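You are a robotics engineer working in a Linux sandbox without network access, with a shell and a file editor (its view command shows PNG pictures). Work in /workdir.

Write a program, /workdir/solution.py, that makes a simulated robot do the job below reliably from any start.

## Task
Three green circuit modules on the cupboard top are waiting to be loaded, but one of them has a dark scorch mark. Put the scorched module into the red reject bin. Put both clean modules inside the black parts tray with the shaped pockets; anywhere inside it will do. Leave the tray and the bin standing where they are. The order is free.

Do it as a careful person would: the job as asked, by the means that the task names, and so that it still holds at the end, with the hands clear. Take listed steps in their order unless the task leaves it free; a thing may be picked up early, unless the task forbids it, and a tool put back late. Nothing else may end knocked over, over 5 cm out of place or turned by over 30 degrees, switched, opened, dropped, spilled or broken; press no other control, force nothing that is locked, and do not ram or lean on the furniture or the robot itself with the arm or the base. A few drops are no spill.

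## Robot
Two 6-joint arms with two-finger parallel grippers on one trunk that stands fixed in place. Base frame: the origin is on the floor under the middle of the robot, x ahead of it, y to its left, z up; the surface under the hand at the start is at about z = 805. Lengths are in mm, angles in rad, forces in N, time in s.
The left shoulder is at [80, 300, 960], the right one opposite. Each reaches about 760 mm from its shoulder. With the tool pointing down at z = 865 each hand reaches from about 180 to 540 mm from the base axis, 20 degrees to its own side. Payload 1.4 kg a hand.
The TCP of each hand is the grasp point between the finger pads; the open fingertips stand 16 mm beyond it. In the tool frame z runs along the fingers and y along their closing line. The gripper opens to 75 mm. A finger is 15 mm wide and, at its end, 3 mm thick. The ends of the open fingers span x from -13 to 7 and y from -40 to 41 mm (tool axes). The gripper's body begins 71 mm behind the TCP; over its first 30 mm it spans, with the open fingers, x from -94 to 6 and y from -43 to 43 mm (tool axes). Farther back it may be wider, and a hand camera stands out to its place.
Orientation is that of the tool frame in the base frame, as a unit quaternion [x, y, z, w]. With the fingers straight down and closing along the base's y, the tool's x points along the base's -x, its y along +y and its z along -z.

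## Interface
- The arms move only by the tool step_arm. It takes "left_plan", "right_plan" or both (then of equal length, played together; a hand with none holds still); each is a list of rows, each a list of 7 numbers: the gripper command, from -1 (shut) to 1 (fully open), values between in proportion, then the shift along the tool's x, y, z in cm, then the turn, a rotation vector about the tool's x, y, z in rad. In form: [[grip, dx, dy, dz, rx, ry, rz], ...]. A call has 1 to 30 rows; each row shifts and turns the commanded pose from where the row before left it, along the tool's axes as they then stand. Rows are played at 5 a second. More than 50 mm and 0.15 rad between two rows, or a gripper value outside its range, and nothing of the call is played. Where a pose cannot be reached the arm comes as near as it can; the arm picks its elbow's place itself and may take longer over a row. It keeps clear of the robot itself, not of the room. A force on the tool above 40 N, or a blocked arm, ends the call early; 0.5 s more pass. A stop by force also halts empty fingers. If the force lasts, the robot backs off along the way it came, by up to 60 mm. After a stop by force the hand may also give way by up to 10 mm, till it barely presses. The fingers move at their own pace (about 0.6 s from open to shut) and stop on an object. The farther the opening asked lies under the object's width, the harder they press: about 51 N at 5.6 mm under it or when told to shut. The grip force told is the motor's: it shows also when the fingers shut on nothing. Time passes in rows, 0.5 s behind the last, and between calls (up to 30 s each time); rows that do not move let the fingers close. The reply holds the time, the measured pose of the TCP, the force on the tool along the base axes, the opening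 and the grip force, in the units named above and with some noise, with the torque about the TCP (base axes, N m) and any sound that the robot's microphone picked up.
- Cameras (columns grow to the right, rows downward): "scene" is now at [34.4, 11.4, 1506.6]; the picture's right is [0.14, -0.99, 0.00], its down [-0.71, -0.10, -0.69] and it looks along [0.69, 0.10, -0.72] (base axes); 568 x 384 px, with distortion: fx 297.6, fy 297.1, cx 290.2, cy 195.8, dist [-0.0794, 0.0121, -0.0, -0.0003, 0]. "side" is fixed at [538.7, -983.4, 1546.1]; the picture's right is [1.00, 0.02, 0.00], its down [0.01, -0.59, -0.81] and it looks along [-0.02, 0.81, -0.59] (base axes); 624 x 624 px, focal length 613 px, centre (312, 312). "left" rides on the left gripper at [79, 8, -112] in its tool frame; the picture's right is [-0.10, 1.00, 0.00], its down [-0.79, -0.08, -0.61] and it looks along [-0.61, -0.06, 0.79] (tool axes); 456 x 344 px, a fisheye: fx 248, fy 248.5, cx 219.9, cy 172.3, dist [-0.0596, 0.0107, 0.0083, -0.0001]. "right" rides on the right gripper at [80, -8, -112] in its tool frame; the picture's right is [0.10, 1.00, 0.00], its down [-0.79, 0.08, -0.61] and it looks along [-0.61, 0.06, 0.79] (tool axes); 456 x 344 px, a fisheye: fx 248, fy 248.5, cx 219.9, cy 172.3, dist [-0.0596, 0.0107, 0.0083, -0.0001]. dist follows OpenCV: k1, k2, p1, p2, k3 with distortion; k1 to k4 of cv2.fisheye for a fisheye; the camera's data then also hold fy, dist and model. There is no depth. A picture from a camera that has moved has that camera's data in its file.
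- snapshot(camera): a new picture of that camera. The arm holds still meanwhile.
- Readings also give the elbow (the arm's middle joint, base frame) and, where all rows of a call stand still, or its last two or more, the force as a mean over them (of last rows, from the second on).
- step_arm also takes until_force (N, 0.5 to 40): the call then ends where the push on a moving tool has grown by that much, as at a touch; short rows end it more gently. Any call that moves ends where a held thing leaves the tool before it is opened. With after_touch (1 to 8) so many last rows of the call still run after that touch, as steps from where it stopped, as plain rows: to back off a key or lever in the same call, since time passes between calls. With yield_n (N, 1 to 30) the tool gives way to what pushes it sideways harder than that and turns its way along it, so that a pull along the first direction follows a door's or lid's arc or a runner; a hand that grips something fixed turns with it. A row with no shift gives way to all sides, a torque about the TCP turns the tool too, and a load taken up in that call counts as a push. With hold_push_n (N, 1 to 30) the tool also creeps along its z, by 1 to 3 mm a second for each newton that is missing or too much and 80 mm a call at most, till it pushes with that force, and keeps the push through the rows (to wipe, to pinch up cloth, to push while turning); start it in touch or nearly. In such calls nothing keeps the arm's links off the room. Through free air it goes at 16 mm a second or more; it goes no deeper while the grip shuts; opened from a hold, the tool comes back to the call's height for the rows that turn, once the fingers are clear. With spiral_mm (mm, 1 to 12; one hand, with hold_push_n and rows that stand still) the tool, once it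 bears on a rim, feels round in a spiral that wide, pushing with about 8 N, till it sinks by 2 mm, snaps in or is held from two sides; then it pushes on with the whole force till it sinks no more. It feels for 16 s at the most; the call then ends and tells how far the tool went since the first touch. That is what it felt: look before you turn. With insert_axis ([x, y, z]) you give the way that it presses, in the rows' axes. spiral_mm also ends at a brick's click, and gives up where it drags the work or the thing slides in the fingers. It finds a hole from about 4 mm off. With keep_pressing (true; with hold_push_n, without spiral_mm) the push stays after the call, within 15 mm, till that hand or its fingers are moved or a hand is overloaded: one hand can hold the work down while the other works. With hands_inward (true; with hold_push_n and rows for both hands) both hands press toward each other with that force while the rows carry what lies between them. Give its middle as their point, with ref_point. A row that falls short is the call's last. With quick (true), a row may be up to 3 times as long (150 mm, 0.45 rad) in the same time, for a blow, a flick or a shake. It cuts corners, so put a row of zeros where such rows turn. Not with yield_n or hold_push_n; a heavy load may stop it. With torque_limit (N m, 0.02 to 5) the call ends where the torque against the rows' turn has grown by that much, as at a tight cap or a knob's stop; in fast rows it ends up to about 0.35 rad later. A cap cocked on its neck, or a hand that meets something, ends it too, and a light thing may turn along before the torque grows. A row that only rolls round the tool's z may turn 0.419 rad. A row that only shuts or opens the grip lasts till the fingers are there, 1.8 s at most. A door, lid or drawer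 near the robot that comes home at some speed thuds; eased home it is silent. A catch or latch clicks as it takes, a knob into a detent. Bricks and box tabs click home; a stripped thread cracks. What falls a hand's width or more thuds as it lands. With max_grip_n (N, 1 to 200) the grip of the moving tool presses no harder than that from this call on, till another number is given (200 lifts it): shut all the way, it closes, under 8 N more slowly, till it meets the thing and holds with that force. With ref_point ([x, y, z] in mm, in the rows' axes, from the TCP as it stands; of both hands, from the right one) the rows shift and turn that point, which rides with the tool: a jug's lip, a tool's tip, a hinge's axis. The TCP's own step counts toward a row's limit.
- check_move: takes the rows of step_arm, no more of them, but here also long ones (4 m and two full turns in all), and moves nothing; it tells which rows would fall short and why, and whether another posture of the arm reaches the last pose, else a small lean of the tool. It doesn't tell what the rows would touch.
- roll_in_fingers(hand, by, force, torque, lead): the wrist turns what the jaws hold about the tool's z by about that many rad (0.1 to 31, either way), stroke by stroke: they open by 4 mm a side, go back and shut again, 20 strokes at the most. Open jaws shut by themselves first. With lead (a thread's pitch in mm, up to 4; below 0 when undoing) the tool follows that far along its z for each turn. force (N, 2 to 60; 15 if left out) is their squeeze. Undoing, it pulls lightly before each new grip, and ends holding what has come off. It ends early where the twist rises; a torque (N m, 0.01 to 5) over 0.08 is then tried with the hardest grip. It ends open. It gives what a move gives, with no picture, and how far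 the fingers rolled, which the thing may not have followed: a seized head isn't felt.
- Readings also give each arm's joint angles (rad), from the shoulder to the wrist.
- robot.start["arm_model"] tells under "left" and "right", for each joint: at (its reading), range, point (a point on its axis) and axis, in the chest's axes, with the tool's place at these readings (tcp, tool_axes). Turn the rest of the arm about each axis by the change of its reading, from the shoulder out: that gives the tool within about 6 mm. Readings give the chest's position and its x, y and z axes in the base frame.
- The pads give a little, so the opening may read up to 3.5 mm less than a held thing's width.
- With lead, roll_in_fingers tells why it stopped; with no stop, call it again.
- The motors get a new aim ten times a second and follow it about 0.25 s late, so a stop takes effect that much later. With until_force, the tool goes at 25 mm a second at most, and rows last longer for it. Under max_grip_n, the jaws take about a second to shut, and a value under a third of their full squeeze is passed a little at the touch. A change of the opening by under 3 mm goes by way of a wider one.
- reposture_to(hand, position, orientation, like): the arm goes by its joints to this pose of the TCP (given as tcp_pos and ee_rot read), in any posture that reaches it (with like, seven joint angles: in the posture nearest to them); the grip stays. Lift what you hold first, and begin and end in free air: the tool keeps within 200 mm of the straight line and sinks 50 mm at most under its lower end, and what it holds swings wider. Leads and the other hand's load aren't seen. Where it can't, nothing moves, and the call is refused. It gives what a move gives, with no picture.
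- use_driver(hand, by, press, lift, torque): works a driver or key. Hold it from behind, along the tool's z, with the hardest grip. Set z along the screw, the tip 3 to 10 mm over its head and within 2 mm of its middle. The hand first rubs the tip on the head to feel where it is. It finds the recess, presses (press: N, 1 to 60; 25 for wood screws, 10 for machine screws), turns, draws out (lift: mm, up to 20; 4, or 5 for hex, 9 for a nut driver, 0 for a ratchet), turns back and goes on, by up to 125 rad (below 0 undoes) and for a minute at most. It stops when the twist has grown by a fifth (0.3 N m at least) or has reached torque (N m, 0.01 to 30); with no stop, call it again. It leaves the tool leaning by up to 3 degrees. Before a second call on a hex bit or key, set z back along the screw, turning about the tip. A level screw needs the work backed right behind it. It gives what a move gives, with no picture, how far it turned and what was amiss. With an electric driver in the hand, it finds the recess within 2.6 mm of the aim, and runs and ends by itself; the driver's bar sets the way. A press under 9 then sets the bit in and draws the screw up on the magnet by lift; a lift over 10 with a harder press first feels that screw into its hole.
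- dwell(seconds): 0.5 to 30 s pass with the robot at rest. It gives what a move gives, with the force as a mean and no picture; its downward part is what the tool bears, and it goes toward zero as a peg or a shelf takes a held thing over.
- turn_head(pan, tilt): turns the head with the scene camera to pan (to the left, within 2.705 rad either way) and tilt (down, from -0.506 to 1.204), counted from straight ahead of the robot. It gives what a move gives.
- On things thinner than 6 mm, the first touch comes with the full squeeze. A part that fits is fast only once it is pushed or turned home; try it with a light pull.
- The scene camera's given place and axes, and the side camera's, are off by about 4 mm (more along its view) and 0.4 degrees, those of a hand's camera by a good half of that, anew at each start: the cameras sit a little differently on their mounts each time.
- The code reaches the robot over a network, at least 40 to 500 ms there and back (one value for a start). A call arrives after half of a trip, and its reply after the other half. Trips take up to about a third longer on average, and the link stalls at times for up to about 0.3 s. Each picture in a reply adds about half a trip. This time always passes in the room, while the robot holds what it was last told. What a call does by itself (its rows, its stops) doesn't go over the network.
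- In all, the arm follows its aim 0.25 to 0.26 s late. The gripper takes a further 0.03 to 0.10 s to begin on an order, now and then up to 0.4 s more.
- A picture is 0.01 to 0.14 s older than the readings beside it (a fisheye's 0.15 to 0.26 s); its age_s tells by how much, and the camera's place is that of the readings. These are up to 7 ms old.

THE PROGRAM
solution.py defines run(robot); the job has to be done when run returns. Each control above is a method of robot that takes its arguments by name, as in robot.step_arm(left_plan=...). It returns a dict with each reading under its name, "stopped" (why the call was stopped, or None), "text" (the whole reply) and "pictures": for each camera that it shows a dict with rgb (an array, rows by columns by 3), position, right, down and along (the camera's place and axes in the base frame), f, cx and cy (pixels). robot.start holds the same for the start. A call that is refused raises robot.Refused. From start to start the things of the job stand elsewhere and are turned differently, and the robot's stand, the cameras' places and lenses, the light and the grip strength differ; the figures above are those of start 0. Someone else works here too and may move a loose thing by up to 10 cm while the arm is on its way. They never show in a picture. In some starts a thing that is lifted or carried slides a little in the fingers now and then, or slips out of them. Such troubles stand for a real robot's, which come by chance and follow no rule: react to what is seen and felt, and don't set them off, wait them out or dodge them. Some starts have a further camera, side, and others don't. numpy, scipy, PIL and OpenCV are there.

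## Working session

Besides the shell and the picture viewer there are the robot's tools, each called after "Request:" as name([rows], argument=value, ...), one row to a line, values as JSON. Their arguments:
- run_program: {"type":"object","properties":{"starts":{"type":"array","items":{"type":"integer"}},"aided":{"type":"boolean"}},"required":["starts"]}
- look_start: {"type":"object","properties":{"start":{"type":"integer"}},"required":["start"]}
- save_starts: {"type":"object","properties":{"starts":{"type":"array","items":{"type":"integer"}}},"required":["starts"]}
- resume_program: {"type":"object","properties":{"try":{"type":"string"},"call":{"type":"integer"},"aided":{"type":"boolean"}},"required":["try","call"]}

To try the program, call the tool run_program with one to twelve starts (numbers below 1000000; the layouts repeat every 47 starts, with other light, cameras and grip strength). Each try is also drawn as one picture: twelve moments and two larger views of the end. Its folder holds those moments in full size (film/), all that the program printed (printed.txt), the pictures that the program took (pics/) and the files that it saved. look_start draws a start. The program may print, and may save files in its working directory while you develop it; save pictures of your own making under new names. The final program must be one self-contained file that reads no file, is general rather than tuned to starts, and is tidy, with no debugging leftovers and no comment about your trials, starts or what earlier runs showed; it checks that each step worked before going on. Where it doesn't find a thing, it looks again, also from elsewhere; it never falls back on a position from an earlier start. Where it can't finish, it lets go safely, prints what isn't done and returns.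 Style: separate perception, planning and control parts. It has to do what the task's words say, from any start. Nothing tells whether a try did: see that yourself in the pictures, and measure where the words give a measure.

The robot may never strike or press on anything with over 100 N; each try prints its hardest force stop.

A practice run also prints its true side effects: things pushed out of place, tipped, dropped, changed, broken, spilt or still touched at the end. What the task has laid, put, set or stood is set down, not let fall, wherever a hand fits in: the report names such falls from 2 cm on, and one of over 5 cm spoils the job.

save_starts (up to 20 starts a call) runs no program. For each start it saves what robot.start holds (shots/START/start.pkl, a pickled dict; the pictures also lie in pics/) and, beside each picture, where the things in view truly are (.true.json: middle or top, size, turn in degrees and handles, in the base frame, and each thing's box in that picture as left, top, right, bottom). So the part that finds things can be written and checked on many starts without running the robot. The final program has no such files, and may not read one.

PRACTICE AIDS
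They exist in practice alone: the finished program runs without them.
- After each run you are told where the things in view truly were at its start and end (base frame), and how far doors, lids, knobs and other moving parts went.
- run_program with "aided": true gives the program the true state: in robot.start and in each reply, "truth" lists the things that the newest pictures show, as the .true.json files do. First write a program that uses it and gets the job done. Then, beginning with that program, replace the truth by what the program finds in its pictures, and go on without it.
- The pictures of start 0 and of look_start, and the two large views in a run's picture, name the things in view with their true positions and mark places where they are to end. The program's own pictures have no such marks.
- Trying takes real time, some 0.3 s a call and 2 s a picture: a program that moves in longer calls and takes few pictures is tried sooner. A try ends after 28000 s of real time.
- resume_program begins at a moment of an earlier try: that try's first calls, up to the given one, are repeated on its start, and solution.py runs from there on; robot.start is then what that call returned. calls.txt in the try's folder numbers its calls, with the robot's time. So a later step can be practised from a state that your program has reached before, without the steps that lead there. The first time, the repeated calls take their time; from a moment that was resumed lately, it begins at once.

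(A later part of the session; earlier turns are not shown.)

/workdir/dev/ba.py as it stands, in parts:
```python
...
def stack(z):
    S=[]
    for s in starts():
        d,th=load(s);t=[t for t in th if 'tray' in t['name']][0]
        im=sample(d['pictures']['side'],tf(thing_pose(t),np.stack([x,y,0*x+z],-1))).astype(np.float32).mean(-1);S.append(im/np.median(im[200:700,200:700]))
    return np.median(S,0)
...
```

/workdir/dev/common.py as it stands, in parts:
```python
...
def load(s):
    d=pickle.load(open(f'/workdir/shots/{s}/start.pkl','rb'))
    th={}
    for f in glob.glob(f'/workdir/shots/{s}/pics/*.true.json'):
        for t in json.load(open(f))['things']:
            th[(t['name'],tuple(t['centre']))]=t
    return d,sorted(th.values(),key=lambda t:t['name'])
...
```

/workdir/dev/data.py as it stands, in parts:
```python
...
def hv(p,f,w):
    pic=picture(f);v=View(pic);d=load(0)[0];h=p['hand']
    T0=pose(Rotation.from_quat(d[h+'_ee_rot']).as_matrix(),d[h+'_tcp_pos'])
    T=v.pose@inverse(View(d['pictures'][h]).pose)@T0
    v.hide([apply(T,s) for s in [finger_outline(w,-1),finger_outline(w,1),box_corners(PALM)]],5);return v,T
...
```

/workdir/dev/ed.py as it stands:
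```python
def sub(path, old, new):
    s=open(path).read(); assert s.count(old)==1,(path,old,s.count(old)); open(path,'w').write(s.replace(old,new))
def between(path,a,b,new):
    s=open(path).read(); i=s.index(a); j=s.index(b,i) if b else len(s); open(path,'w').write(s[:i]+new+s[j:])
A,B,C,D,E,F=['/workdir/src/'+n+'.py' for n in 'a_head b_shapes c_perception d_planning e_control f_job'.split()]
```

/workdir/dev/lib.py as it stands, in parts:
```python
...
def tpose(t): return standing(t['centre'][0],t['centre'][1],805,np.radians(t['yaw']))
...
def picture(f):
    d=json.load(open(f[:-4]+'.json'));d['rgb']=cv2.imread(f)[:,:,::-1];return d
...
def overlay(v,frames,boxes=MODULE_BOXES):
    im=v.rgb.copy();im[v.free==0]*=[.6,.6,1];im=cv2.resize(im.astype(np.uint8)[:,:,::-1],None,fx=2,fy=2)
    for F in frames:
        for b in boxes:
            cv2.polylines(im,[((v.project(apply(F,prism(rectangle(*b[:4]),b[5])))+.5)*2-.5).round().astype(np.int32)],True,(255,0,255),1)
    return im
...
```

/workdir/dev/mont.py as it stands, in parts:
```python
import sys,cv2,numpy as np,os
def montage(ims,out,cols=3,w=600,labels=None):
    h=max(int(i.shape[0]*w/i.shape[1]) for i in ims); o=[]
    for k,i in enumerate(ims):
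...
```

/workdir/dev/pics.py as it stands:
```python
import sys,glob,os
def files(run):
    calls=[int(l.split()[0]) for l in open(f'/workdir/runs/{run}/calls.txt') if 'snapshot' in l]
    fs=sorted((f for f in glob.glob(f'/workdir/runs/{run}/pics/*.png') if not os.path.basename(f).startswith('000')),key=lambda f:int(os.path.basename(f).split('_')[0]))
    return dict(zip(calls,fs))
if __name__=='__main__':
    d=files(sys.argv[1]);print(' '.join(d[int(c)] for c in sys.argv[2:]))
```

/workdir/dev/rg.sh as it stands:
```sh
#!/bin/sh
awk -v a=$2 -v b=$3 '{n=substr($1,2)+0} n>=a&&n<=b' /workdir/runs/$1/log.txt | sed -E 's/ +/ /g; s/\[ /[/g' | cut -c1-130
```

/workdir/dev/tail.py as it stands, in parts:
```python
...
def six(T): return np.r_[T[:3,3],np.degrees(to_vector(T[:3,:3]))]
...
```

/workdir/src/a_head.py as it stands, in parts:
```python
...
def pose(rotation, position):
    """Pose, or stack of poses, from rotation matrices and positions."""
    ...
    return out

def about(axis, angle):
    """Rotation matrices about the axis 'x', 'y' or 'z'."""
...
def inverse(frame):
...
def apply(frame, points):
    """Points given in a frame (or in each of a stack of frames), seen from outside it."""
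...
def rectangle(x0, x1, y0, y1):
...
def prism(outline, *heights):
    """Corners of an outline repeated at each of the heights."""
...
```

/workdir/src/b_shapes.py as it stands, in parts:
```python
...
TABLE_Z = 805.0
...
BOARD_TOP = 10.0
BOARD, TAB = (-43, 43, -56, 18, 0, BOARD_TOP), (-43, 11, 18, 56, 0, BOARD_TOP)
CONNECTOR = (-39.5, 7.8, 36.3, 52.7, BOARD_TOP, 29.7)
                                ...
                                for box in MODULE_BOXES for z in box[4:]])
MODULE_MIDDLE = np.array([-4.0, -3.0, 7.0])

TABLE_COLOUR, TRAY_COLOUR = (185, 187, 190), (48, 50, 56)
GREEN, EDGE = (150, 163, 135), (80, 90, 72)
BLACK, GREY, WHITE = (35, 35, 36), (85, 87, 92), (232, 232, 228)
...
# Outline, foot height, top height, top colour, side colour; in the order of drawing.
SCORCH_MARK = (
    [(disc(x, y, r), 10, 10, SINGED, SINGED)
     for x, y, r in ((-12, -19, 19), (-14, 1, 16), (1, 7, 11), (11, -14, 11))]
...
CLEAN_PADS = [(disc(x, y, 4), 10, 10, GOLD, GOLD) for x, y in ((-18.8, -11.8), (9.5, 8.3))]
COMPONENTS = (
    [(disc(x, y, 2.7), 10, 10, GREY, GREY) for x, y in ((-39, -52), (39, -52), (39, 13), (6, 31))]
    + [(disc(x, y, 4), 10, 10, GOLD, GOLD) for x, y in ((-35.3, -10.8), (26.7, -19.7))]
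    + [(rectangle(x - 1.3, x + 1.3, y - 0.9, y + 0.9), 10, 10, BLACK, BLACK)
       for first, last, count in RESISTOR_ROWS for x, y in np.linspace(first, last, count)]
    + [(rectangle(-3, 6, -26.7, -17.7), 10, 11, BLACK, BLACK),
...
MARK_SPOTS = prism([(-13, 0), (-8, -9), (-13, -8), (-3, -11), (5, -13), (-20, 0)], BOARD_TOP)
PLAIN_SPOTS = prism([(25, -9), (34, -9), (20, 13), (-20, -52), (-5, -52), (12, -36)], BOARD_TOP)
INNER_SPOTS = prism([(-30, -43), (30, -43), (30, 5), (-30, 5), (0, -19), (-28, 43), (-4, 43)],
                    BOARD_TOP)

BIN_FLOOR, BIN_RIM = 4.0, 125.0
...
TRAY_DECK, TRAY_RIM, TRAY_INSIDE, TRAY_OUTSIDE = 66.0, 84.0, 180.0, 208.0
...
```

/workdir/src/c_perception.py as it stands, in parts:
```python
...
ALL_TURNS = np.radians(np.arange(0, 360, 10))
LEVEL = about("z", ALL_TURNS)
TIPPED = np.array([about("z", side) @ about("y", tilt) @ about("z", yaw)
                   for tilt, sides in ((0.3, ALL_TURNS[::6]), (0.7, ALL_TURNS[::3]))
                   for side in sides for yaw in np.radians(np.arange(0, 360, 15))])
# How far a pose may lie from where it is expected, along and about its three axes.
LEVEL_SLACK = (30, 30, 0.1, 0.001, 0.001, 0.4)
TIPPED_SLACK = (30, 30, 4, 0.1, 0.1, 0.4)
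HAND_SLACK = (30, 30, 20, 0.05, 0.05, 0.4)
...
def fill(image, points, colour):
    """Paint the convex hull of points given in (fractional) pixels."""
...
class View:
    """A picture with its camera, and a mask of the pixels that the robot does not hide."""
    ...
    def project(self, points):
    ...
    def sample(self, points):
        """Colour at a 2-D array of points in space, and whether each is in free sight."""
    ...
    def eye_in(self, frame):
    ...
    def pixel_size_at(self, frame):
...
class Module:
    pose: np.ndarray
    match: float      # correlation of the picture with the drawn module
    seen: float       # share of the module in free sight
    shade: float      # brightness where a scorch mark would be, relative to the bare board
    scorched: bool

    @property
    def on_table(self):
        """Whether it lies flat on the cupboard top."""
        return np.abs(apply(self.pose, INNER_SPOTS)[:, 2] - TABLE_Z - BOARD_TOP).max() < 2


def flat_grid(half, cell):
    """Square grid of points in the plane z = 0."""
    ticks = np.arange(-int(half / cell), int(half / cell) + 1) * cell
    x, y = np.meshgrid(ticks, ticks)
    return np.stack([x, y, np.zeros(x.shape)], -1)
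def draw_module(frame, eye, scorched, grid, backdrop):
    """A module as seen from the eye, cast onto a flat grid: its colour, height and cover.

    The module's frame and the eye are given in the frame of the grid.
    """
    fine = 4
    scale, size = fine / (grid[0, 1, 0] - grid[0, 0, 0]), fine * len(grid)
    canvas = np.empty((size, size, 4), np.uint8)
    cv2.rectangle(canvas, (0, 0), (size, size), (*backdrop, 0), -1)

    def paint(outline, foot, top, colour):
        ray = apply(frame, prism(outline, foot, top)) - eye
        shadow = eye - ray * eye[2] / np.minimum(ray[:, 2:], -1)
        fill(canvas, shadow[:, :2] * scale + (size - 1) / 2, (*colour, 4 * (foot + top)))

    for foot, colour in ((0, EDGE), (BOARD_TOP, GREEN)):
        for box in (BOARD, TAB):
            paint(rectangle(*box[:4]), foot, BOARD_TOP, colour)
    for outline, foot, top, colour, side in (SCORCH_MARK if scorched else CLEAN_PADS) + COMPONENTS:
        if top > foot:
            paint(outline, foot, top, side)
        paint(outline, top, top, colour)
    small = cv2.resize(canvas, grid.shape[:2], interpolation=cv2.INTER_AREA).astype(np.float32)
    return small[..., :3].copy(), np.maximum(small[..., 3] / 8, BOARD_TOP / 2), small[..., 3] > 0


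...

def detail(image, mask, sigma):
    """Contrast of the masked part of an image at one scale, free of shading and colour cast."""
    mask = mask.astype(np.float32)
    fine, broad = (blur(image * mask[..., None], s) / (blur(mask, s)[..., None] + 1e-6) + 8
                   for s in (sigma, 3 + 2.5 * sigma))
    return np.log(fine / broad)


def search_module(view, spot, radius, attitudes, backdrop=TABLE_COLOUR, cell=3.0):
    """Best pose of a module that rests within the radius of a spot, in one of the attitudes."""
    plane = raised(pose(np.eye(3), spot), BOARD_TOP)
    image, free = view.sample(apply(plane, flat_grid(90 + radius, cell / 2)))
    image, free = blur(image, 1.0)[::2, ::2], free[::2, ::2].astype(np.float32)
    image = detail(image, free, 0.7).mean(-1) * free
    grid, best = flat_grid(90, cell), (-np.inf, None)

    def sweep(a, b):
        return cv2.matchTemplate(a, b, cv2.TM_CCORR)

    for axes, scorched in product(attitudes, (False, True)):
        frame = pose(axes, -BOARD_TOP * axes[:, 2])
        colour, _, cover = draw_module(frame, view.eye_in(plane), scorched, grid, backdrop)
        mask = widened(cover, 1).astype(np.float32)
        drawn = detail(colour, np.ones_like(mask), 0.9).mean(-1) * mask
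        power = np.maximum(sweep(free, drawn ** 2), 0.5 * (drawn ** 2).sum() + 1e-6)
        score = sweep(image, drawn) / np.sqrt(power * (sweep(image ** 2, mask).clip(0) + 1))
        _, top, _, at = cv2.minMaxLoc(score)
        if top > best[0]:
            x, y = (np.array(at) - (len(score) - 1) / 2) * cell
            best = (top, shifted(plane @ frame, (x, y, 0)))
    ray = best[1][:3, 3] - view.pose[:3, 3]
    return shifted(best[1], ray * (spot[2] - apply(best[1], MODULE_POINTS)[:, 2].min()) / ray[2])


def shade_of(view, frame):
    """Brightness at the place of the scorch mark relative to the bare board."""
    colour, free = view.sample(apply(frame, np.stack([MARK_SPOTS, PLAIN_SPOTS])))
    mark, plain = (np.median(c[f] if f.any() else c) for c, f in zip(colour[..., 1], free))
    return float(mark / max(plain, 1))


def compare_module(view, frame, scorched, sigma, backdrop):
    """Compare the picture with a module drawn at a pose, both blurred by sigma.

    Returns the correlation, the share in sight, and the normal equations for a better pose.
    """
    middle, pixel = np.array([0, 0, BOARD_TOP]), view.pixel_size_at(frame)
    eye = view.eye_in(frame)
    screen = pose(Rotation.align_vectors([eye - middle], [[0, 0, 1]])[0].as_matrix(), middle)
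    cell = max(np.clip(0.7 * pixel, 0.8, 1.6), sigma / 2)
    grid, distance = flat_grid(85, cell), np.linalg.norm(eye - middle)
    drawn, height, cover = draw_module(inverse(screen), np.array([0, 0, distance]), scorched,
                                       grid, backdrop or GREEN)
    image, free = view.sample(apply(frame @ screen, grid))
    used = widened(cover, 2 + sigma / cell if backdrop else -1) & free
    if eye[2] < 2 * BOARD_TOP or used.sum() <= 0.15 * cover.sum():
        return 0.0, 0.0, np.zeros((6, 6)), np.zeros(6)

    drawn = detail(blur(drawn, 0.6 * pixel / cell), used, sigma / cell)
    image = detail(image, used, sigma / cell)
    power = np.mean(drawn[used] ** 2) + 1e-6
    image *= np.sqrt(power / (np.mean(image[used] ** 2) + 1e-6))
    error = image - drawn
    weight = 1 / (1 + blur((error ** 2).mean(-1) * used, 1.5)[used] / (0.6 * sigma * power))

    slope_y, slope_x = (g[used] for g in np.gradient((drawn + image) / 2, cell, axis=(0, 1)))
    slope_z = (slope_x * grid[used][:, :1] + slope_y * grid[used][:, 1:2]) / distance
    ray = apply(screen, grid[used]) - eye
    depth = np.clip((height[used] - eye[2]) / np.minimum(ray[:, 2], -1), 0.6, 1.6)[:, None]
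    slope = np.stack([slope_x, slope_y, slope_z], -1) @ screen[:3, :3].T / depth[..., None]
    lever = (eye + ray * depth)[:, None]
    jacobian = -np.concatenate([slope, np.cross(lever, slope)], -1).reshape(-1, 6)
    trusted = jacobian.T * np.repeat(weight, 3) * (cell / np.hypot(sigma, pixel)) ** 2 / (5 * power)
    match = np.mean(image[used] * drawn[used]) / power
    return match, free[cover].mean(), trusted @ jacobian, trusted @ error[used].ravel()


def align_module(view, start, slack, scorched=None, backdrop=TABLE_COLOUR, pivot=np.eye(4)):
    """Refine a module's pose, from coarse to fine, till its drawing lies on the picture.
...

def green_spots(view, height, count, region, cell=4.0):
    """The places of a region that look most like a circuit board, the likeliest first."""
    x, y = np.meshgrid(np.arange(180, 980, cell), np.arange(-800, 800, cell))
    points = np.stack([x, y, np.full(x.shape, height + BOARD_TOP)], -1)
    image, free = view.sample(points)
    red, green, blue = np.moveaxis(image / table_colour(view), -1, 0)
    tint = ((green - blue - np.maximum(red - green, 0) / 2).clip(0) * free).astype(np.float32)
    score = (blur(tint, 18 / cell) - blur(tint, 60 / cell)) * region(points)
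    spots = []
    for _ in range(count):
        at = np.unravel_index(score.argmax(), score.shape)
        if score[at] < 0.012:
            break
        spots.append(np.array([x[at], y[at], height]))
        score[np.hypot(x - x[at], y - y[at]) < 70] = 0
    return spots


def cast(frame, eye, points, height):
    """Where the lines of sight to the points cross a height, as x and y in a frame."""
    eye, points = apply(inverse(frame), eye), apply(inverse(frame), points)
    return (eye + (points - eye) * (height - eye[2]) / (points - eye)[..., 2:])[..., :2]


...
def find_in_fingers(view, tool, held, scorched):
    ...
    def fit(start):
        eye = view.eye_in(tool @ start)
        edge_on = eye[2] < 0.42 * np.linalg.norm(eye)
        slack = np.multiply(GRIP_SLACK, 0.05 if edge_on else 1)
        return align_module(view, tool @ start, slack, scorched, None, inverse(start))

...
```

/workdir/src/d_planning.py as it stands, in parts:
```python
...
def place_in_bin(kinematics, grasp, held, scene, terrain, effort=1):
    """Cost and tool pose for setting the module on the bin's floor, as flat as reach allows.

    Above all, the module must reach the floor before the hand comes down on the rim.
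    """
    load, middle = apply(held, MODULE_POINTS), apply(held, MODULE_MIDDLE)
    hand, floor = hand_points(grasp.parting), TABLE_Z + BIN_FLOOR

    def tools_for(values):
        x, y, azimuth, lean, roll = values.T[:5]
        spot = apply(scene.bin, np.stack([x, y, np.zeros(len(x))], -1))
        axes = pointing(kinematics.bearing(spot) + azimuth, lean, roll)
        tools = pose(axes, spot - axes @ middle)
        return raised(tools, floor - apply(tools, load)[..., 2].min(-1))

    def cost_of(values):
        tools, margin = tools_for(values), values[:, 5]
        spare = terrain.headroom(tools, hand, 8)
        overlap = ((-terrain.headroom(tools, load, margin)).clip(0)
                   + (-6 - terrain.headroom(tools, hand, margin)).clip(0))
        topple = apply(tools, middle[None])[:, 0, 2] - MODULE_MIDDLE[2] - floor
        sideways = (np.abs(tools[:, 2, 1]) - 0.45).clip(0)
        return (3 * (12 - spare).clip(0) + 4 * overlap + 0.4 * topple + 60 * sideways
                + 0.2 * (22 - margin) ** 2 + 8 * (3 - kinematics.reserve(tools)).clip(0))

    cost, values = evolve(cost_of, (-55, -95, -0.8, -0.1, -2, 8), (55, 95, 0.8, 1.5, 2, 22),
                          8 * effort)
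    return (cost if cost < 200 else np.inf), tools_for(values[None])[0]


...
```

```bash
cd /workdir && ls runs/018_start21/pics runs/019_start21/pics; sh dev/rg.sh 018_start21 0 40; sh dev/rg.sh 020_start21 0 30
```

```text
runs/018_start21/pics:
124_scene.json
124_scene.png
125_left.json
125_left.png
127_scene.json
127_scene.png
128_scene.json
128_scene.png
132_scene.json
132_scene.png
133_left.json
133_left.png
135_scene.json
135_scene.png
136_scene.json
136_scene.png
140_scene.json
140_scene.png
141_left.json
141_left.png
143_scene.json
143_scene.png
144_scene.json
144_scene.png

runs/019_start21/pics:
152_scene.json
152_scene.png
154_scene.json
154_scene.png
156_scene.json
156_scene.png
158_scene.json
158_scene.png
[0] [[-0.73, -0.03, 0.68], [-0.3, 0.91, -0.29], [-0.61, -0.42, -0.67]]
[1] move 5 [651.3 -2.5 838.1] lag [8.2 -3. 21.1] F [4.2, -1.8, 4.0] w 0.0
[2] move 5 [622. 8.5 837.8] lag [15.9 -7. 20.8] F [7.5, -3.2, 0.5] w 0.0
[3] 25 ([660.0, -2.0, 820.0], -92.0, 0, [805.0, 835.0])
[5] move 6 [604.1 17.2 853.9] lag [-2. 1.7 -13.1] F [1.6, 0.0, -2.4] w 0.0
[8] move 2 [645.2 -0.6 868.7] lag [1.1 -1.1 6.7] F [-13.4, 6.3, -0.1] w 0.0
[9] move 11 [660.7 -7.8 836.7] lag [16.6 -8.3 39.7] F [-2.5, 1.1, 4.7] w 0.0
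[10] move 5 [631.6 4.1 836.7] lag [24.5 -11.4 39.7] F [7.1, -3.7, 2.5] w 0.0
[11] 45 ([657.0, -1.0, 820.0], -92.0, 0, [805.0, 835.0])
[13] move 7 [605.5 17.1 853.5] lag [-1.6 1.6 -13.5] F [0.8, 0.2, -2.0] w 0.0
[16] move 2 [642.5 1.5 867.7] lag [1.4 -1. 5.7] F [-14.1, 5.5, 0.1] w 0.0
[17] move 16 [660.4 -7.9 834.9] lag [19.3 -10.4 62.9] F [-5.8, 4.3, 10.7] w 0.0
[18] move 5 [641.7 -1. 834.4] lag [37.6 -18.5 62.4] F [6.0, -2.3, 4.7] w 0.0
[19] 70 ([657.0, 0.0, 820.0], -93.0, 0, [805.0, 835.0])
[21] move 10 [603. 19.4 853.1] lag [-1.1 1.9 -13.9] F [-0.4, -0.3, -1.7] w 0.0
[24] move 2 [643.4 2.4 867.7] lag [2.3 -0.1 5.7] F [-2.1, 1.7, -0.6] w 0.0
[2] move 32 [638.7 2.8 870.7] lag [-1.4 -1.3 -0.3] F [-9.9, 5.2, -1.7] w 0.0
[3] move 3 [641.3 2.6 844. ] lag [0.5 -2.4 6.1] F [-10.0, 5.7, 0.6] w 0.0
[4] move 1 [642.3 2.1 839.6] lag [0.5 -3.1 6.3] F [-6.9, 2.8, 0.8] w 0.0
[5] move 1 [642.1 3. 838.1] lag [-0.1 -2.7 5.8] F [-1.0, -0.6, -0.9] w 0.0
[6] move 1 [642.1 3.1 837.8] lag [-0.1 -2.6 5.4] F [-4.1, 1.4, 0.2] w 0.0
[6] settle err [-7. 3.6 -1.8] ang 0.6 lead [-6.9 6.3 -7.2] res 0
[7] move 7 [652.9 -2.4 830.3] lag [10.7 -8.1 27.9] F [-4.6, 1.7, 3.7] w 0.0
[8] move 6 [627.1 11.2 830.4] lag [20.5 -12.7 28. ] F [7.5, -4.9, 2.9] w 0.0
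[9] move 5 [604.3 24.8 859. ] lag [-2.3 0.9 -13.4] F [-1.0, -0.4, -3.7] w 0.0
[10] TEST 0.72 0 0 res -11.52299483115985 [-6. 7. 0.] -93.0
[11] move 27 [637.9 3. 876.8] lag [2.6 0.5 7.5] F [4.5, -2.8, 1.7] w 0.0
[12] move 4 [635.6 2.1 839.2] lag [1.8 -0.2 8.4] F [-0.8, 1.5, 2.1] w 0.0
[13] move 1 [635.5 1.7 836.2] lag [1.9 -0.9 8.5] F [-0.4, 0.3, 1.9] w 0.0
[13] settle err [0.2 -0.8 0.9] ang 1.0 lead [-1.8 0.1 -7.6] res 53
[14] move 6 [643.6 0.2 827.1] lag [10. -2.4 29.4] F [-3.1, 1.1, 3.9] w 0.0
[15] move 6 [615.3 13.3 827.4] lag [17.5 -7.3 29.7] F [6.7, -3.4, 1.3] w 0.0
[16] move 5 [597.3 24.7 857.4] lag [-0.5 4.1 -10.3] F [2.7, -1.9, -3.0] w 0.0
[17] TEST 0.9 1.57 0 res 52.42334033680864 [2. 4. 0.] -94.0
[19] move 50 [643.8 17.8 877.3] lag [0.3 -1.2 8. ] F [0.8, -0.5, 2.4] w 0.0
[20] move 4 [657.6 13.6 880.4] lag [14.2 -6.1 49.9] F [-4.6, 1.4, 9.3] w 0.0
[21] move 1 [658.3 13.7 883.3] lag [21.3 -10.3 59.2] F [1.5, -2.3, 8.3] w 0.0
[22] move 1 [657.6 13.7 886.5] lag [27. -14.6 68.8] F [4.3, -3.0, 7.2] w 0.0
[22] settle err [14.1 -5.3 51.2] ang 11.4 lead [-13. 9.3 -17.6] res 52
[23] move 7 [663.4 12.4 887.8] lag [32.8 -15.9 100.1] F [-6.9, 1.5, 14.4] w 0.0
[24] TROUBLE in follow the left arm stopped: stopped in row 5 (left hand): the arm was blocked (hand on something outside); the co
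```

```bash
cd /workdir && rm -rf src_v1 && cp -r src src_v1 && cd dev && python3 - <<'E'
from ed import *
sub(B,'''MODULE_MIDDLE = np.array([-4.0, -3.0, 7.0])
''','''MODULE_MIDDLE = np.array([-4.0, -3.0, 7.0])
# The two ways it lies on a level surface: on its plain back, or propped on its connector.
FACE_UP, FACE_DOWN = np.eye(4), pose(about("x", np.radians(169)), (0, 0, 22.3))
''')
sub(B,'''GREEN, EDGE = (150, 163, 135), (80, 90, 72)''','''GREEN, DULL_GREEN, EDGE = (150, 163, 135), (115, 124, 103), (80, 90, 72)''')
sub(B,'''SCORCH_MARK = (
''','''FRONT, BACK = ([(rectangle(*BOARD[:4]), foot, top, EDGE, EDGE),
                (rectangle(*TAB[:4]), foot, top, colour, EDGE),
                (rectangle(*BOARD[:4]), top, top, colour, EDGE)]
               for foot, top, colour in ((0, 10, GREEN), (10, 0, DULL_GREEN)))
BACK = [(rectangle(*CONNECTOR[:4]), 29.7, 10, BLACK, BLACK), *BACK]
SCORCH_MARK = (
''')
sub(B,'''INNER_SPOTS = prism([(-30, -43), (30, -43), (30, 5), (-30, 5), (0, -19), (-28, 43), (-4, 43)],
                    BOARD_TOP)
''','''# Places just inside and just outside the board's outline.
INNER_SPOTS = prism([(-30, -43), (30, -43), (30, 5), (-30, 5), (0, -19), (-28, 43), (-4, 43)],
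                    BOARD_TOP)
OUTER_SPOTS = prism([(-58, -30), (-58, 30), (58, -19), (-22, -71), (22, -71), (-16, 73), (32, 40)],
                    BOARD_TOP)
''')
between(C,'LEVEL = about','# How far a pose','''LEVEL = about("z", ALL_TURNS)
FLIPPED = LEVEL @ FACE_DOWN[:3, :3]
TIPPED, TIPPED_OVER = (
    np.array([about("z", side) @ about("y", tilt) @ about("z", yaw) for tilt, stride in tilts
              for side in ALL_TURNS[::stride] for yaw in np.radians(np.arange(0, 360, 15))])
    for tilts in ([(0.3, 6), (0.7, 3)], [(np.pi - 0.6, 3)]))
''')
sub(C,'''    @property
    def on_table(self):
        """Whether it lies flat on the cupboard top."""
        return np.abs(apply(self.pose, INNER_SPOTS)[:, 2] - TABLE_Z - BOARD_TOP).max() < 2
''','''    @property
    def face_down(self):
        return bool(self.pose[2, 2] < 0)

    @property
    def on_table(self):
        """Whether it lies flat on its back on the cupboard top."""
        heights = apply(self.pose, INNER_SPOTS)[:, 2] - TABLE_Z
        return not self.face_down and np.abs(heights - BOARD_TOP).max() < 2
''')
between(C,'        fill(canvas, shadow','    small = cv2.resize(canvas','''        fill(canvas, shadow[:, :2] * scale + (size - 1) / 2, (*colour, 4 * max(foot + top, 10)))

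    face = FRONT + (SCORCH_MARK if scorched else CLEAN_PADS) + COMPONENTS
    for outline, foot, top, colour, side in face if apply(inverse(frame), eye)[2] > 0 else BACK:
        if top != foot:
            paint(outline, foot, top, side)
        paint(outline, top, top, colour)
''')
sub(C,'''    for axes, scorched in product(attitudes, (False, True)):
''','''    for axes, scorched in product(attitudes, {False, attitudes[0, 2, 2] > 0}):
''')
between(C,'def shade_of','def compare_module','''def contrast(view, frame, spots, others):
    """The colour at some spots of a module's frame, divided by the colour at others."""
    colour, free = view.sample(apply(frame, np.stack([spots, others])))
    here, there = (np.median(c[f] if f.any() else c, axis=0) for c, f in zip(colour, free))
    return here / np.maximum(there, 1)


def shade_of(view, frame):
    """Brightness at the place of the scorch mark relative to the bare board."""
    return float(contrast(view, frame, MARK_SPOTS, PLAIN_SPOTS)[1])


''')
sub(C,'''    eye = view.eye_in(frame)
    screen =''','''    eye = view.eye_in(frame)
    if eye[2] < 0:     # the plain back shows only against what is round it
        backdrop = (DULL_GREEN * contrast(view, frame, OUTER_SPOTS, INNER_SPOTS)).tolist()
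    screen =''')
sub(C,"if eye[2] < 2 * BOARD_TOP or","if abs(eye[2]) < 2 * BOARD_TOP or")
sub(C,"depth = np.clip((height[used] - eye[2]) / np.minimum(ray[:, 2], -1), 0.6, 1.6)[:, None]","depth = (np.abs(height[used] - eye[2]) / np.abs(ray[:, 2]).clip(1)).clip(0.6, 1.6)[:, None]")
sub(C,"edge_on = eye[2] < 0.42","edge_on = abs(eye[2]) < 0.42")
E
cat t12.py; cat > t17.py <<'E'
from data import *
import sys,time
from mont import montage
src=open('/workdir/src/c_perception.py').read();a=src.index('def green_spots');b=src.index('def cast')
exec(src[a:b].replace('green_spots','gs').replace('spots.append(np.array([x[at], y[at], height]))','spots.append((np.array([x[at], y[at], height]),score[at]))'))
ims=[]
for run,calls,tray in (('016_start15',(32,34,39,41,43,47,53,55),None),('016_start21',(61,63,69,77,80,84),None)):
    F=files(run);s=int(run.split('start')[1]);tray=tpose(load(s)[1][2])
    for c in calls:
        if c not in F: continue
        f=F[c];cam=f[:-4].split('_')[-1]
        v=hv({'hand':cam},f,75)[0] if cam in('left','right') else View(picture(f))
        eye=v.pose[:3,3];ot=lambda p:np.abs(cast(tray,eye,p,TRAY_RIM)).max(-1)<TRAY_OUTSIDE
        o=f'{run} {c} {cam}:';fr=[]
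        for spot,sc in gs(v,805,6,lambda p:~ot(p))+gs(v,871,4,ot):
            bd=TABLE_COLOUR if spot[2]==805 else TRAY_COLOUR
            u=align_module(v,search_module(v,spot,42,LEVEL,bd),LEVEL_SLACK,backdrop=bd);d=align_module(v,search_module(v,spot,42,FLIPPED,bd),TIPPED_SLACK,backdrop=bd)
            o+=f' | {spot[0]:.0f},{spot[1]:.0f} g{sc:.3f} u{u.match:.2f} d{d.match:.2f}/{d.seen:.1f}'
            if d.match>.65: fr.append(d.pose);o+=f' {apply(d.pose,[0,0,15]).round()} t{np.degrees(np.arccos(d.pose[2,2])):.0f}'
        print(o,flush=True)
        if fr: ims.append(overlay(v,fr,[(*b[:4],0,0) for b in (BOARD,TAB)]))
montage(ims[:9],'../view/fd2.png',3,600,['']*9)
E
python3 t17.py
```

```text
from data import *
import time
B=standing(637.9,-321.9,805,np.radians(23.1))
for f,h in (('058_left','left'),('064_right','right'),('072_right','right'),('080_right','right')):
    v,T=hv({'hand':h},f'/workdir/runs/012_start16/pics/{f}.png',75);print(f,bin_content(v,B))
for r in sorted(os.listdir('/workdir/runs')):
    if r[:3] not in('011','012') and r not in ('009_start2','009_start6'): continue
    F=files(r)
    for l in open(f'/workdir/runs/{r}/log.txt'):
        if 'SURVEY' in l:
            x=nums(l);v=View(picture(F[int(x[0])]));B=standing(*x[1:4],np.radians(x[4]));T=standing(*x[5:8],np.radians(x[8]));t=time.time()
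            ms=label(find_modules(v,T,[],3 if "start14" in r or "start16" in r else 2))
            print(r,int(x[0]),'bin',bin_content(v,B),*[f"| {'S' if m.scorched else 'c'} {m.pose[:3,3].round()} t{np.degrees(np.arccos(min(1,m.pose[2,2]))):.0f} {m.match:.2f} {int(m.on_table)}" for m in ms],'%.1f'%(time.time()-t))
016_start15 32 scene: | 584,-168 g0.065 u0.92 d0.23/1.0 | 416,-208 g0.044 u0.29 d0.45/1.0 | 420,-280 g0.032 u0.86 d0.29/1.0 | 480,-240 g0.018 u0.26 d0.14/1.0 | 400,-348 g0.014 u0.86 d0.42/1.0
016_start15 34 right: | 412,-220 g0.045 u0.16 d0.73/1.0 [ 421. -223.  805.] t169 | 404,-336 g0.034 u0.23 d0.11/1.0 | 536,-196 g0.022 u0.88 d0.36/0.2
016_start15 47 left: | 320,128 g0.112 u0.36 d0.79/0.2 [277.  79. 812.] t168 | 264,332 g0.102 u0.44 d0.13/0.8 | 976,500 g0.099 u0.30 d0.15/0.6 | 316,284 g0.093 u0.20 d0.25/1.0 | 280,188 g0.089 u0.26 d0.28/1.0 | 976,24 g0.081 u0.17 d0.09/0.8 | 384,140 g0.110 u0.31 d0.55/0.9 | 384,224 g0.092 u0.17 d0.54/1.0 | 404,72 g0.028 u0.28 d0.63/0.2
016_start15 53 right: | 584,-164 g0.060 u0.78 d0.28/1.0 | 416,-212 g0.045 u0.41 d0.38/1.0 | 396,-280 g0.017 u0.81 d0.20/0.3
016_start15 55 right: | 436,-256 g0.037 u0.24 d0.72/0.3 [ 418. -228.  813.] t175 | 400,-336 g0.036 u0.42 d0.27/0.8
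016_start21 61 scene: | 644,-4 g0.064 u0.87 d0.27/1.0 | 500,-72 g0.049 u0.33 d0.92/1.0 [506. -53. 809.] t169 | 540,-12 g0.025 u0.35 d0.92/1.0 [506. -53. 809.] t169 | 448,376 g0.063 u0.84 d0.49/1.0
016_start21 63 right: | 508,-68 g0.049 u0.48 d0.33/1.0 | 528,0 g0.030 u0.46 d0.10/0.8
016_start21 69 scene: | 640,0 g0.062 u0.89 d0.36/1.0 | 504,-68 g0.049 u0.26 d0.91/1.0 [505. -52. 810.] t171 | 536,-4 g0.019 u0.34 d0.91/1.0 [506. -52. 809.] t171 | 444,380 g0.059 u0.82 d0.51/1.0
016_start21 77 left: | 664,-20 g0.065 u0.88 d0.13/0.5 | 528,-24 g0.022 u0.65 d0.95/0.2 [507. -63. 815.] t177 | 472,360 g0.090 u0.78 d0.44/0.6
016_start21 80 left: | 208,404 g0.116 u0.39 d0.32/0.8 | 700,624 g0.108 u0.51 d0.08/1.0 | 708,696 g0.081 u0.09 d0.15/0.4 | 720,796 g0.080 u-0.04 d0.15/1.0 | 876,432 g0.075 u0.27 d0.31/1.0 | 764,592 g0.073 u0.28 d0.21/1.0 | 456,372 g0.233 u0.77 d0.57/0.4 | 296,400 g0.095 u0.34 d0.31/0.7 | 760,408 g0.037 u0.27 d0.43/0.5 | 392,340 g0.026 u0.32 d0.18/1.0
016_start21 84 right: | 512,-68 g0.047 u0.52 d0.45/1.0 | 656,0 g0.039 u0.14 d0.57/0.3 | 532,0 g0.029 u0.53 d0.07/1.0
```

```bash
cd /workdir/dev && cat > t18.py <<'E'
from data import *
from mont import montage
ims=[]
def crop(v,fr,spot):
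    im=overlay(v,fr,[(*b[:4],0,0) for b in (BOARD,TAB)]);p=(v.project(spot)*2).astype(int);r=int(220/v.pixel_size_at(pose(np.eye(3),spot)))
    im=cv2.copyMakeBorder(im,r,r,r,r,0);return im[p[1]:p[1]+2*r,p[0]:p[0]+2*r]
for run,c,spot in (('016_start15',32,(416,-208)),('016_start15',53,(416,-212)),('016_start21',63,(508,-68)),('016_start21',84,(512,-68))):
    f=files(run)[c];cam=f[:-4].split('_')[-1];spot=np.r_[spot,805.]
    v=hv({'hand':cam},f,75)[0] if cam in('left','right') else View(picture(f))
    s=search_module(v,spot,42,FLIPPED);d=align_module(v,s,TIPPED_SLACK);print(d.match,six(inverse(s)@d.pose))
    ims+=[crop(v,[s],spot),crop(v,[d.pose],spot)]
montage(ims,'../view/fd2.png',4,380,['']*9)
E
python3 t18.py
```

```text
0.44611313939094543 [-3.4   2.03  0.96 -2.6   1.21  0.69]
0.3777812421321869 [12.34  5.7  -1.39 -7.32  7.94  9.31]
0.3287160098552704 [  2.66   7.54 -17.34  16.55  -8.09  -7.6 ]
0.45229029655456543 [  3.7    6.78 -29.6   10.14   2.69  -2.54]
```

View /workdir/view/fd2.png

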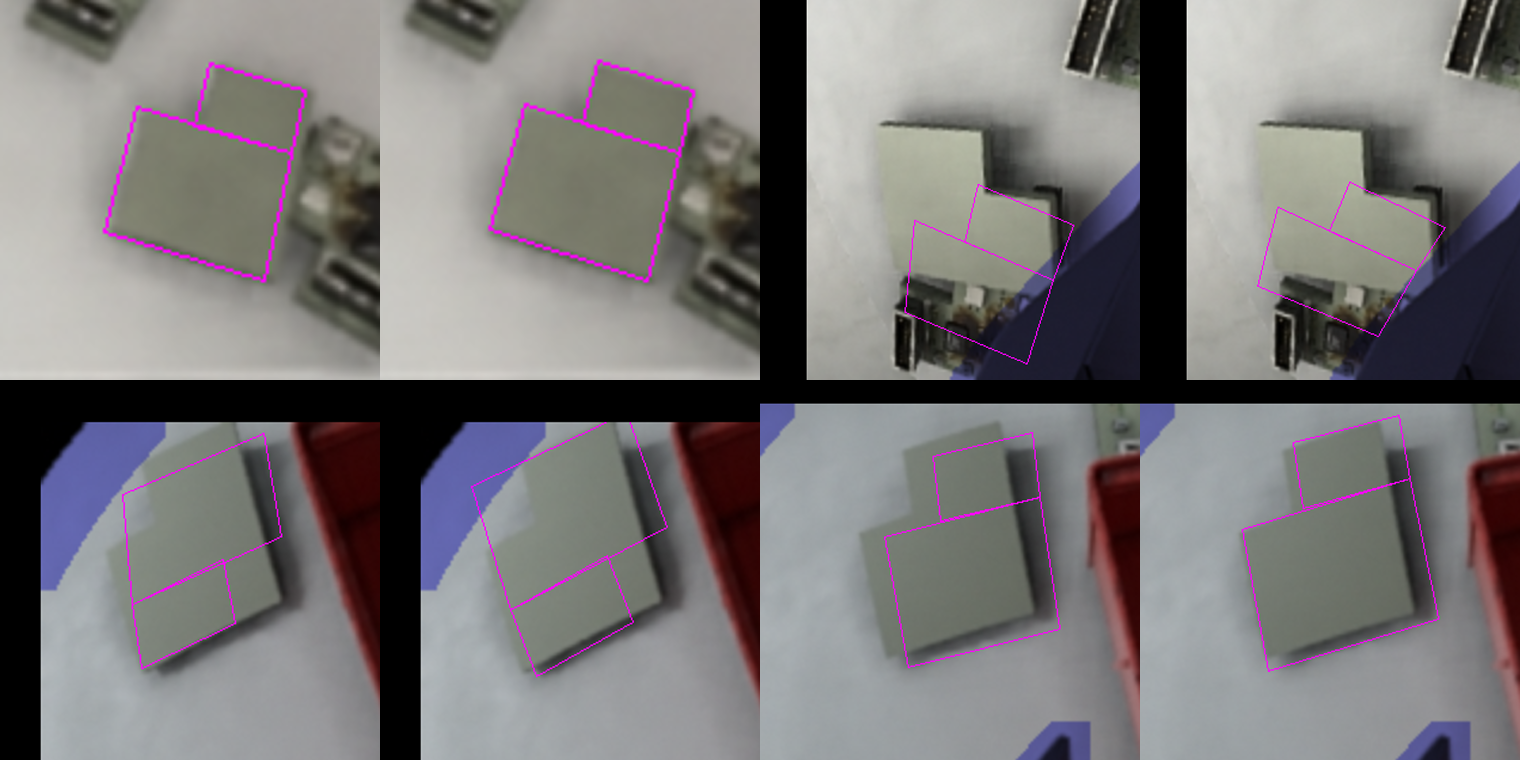

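```bash
cd /workdir/dev && python3 - <<'E'
from ed import *
between(B,'# Places just inside','\nBIN_FLOOR','''INNER_SPOTS = prism([(-30, -43), (30, -43), (30, 5), (-30, 5), (0, -19), (-28, 43), (-4, 43)],
                    BOARD_TOP)
''')
between(C,'def contrast','def compare_module','''def shade_of(view, frame):
    """Brightness at the place of the scorch mark relative to the bare board."""
    colour, free = view.sample(apply(frame, np.stack([MARK_SPOTS, PLAIN_SPOTS])))
    mark, plain = (np.median(c[f] if f.any() else c) for c, f in zip(colour[..., 1], free))
    return float(mark / max(plain, 1))


''')
between(C,'def detail','    mask = mask.astype','''def detail(image, mask, sigma, face_down):
    """Contrast of the masked part of an image at one scale, free of shading and colour cast.

    The plain back of a module differs from a shadow only in its tint.
    """
    if face_down:
        image = np.repeat(100 * (image[..., 1:2] + 20) / (image[..., 2:] + 20), 3, -1)
''')
sub(C,'''    image = detail(image, free, 0.7).mean(-1) * free
''','''    face_down = attitudes[0, 2, 2] < 0
    image = detail(image, free, 0.7, face_down).mean(-1) * free
''')
sub(C,"{False, attitudes[0, 2, 2] > 0}","{False, not face_down}")
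sub(C,"np.ones_like(mask), 0.9)","np.ones_like(mask), 0.9, face_down)")
between(C,"    if eye[2] < 0:     # the plain","    screen =",'''    face_down = eye[2] < 0
    backdrop = TABLE_COLOUR if face_down else backdrop
''')
sub(C,"pixel / cell), used, sigma / cell)","pixel / cell), used, sigma / cell, face_down)")
sub(C,"detail(image, used, sigma / cell)","detail(image, used, sigma / cell, face_down)")
E
python3 t18.py; python3 t17.py; python3 t18.py >/dev/null
```

```text
0.827277421951294 [-1.87  2.31  2.04  3.49  0.34 -0.04]
0.820294201374054 [-0.88  0.79 -0.54 -0.33  1.37 -1.61]
0.9356390237808228 [ 1.62  2.7   2.76  4.76 -1.93 -3.41]
0.9455277323722839 [-1.2   0.76 -0.63  3.02  0.07 -3.23]
016_start15 32 scene: | 584,-168 g0.065 u0.92 d0.43/1.0 | 416,-208 g0.044 u0.29 d0.83/1.0 [ 429. -219.  811.] t172 | 420,-280 g0.032 u0.86 d0.39/1.0 | 480,-240 g0.018 u0.26 d0.83/1.0 [ 429. -219.  809.] t172 | 400,-348 g0.014 u0.86 d0.24/1.0
016_start15 34 right: | 412,-220 g0.045 u0.16 d0.85/1.0 [ 421. -223.  805.] t168 | 404,-336 g0.034 u0.23 d0.23/1.0 | 536,-196 g0.022 u0.88 d0.49/0.5
016_start15 47 left: | 320,128 g0.112 u0.36 d0.27/0.9 | 264,332 g0.102 u0.44 d0.22/0.7 | 976,500 g0.099 u0.30 d0.30/0.8 | 316,284 g0.093 u0.20 d0.27/1.0 | 280,188 g0.089 u0.26 d0.37/0.9 | 976,24 g0.081 u0.17 d0.32/1.0 | 384,140 g0.110 u0.31 d0.30/0.8 | 384,224 g0.092 u0.17 d0.31/0.9 | 404,72 g0.028 u0.28 d0.32/0.9
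016_start15 53 right: | 584,-164 g0.060 u0.78 d0.27/1.0 | 416,-212 g0.045 u0.41 d0.82/0.9 [ 431. -218.  813.] t169 | 396,-280 g0.017 u0.81 d0.22/0.4
016_start15 55 right: | 436,-256 g0.037 u0.24 d0.49/0.5 | 400,-336 g0.036 u0.42 d0.27/0.9
016_start21 61 scene: | 644,-4 g0.064 u0.87 d0.44/1.0 | 500,-72 g0.049 u0.33 d0.94/1.0 [507. -53. 807.] t168 | 540,-12 g0.025 u0.35 d0.94/1.0 [507. -53. 807.] t168 | 448,376 g0.063 u0.84 d0.40/1.0
016_start21 63 right: | 508,-68 g0.049 u0.48 d0.94/1.0 [510. -54. 810.] t173 | 528,0 g0.030 u0.46 d0.94/1.0 [510. -54. 810.] t173
016_start21 69 scene: | 640,0 g0.062 u0.89 d0.38/1.0 | 504,-68 g0.049 u0.26 d0.94/1.0 [506. -51. 808.] t169 | 536,-4 g0.019 u0.34 d0.94/1.0 [507. -51. 807.] t169 | 444,380 g0.059 u0.82 d0.39/1.0
016_start21 77 left: | 664,-20 g0.065 u0.88 d0.33/0.3 | 528,-24 g0.022 u0.65 d0.72/0.2 [510. -46. 817.] t159 | 472,360 g0.090 u0.78 d0.45/0.6
016_start21 80 left: | 208,404 g0.116 u0.39 d0.21/1.0 | 700,624 g0.108 u0.51 d0.45/1.0 | 708,696 g0.081 u0.09 d0.40/1.0 | 720,796 g0.080 u-0.04 d0.12/0.9 | 876,432 g0.075 u0.27 d0.64/0.7 | 764,592 g0.073 u0.28 d0.49/1.0 | 456,372 g0.233 u0.77 d0.33/0.5 | 296,400 g0.095 u0.34 d0.32/0.8 | 760,408 g0.037 u0.27 d0.62/0.8 | 392,340 g0.026 u0.32 d0.21/0.7
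016_start21 84 right: | 512,-68 g0.047 u0.52 d0.95/1.0 [511. -50. 813.] t172 | 656,0 g0.039 u0.14 d0.40/0.4 | 532,0 g0.029 u0.53 d0.95/1.0 [511. -50. 813.] t172
```

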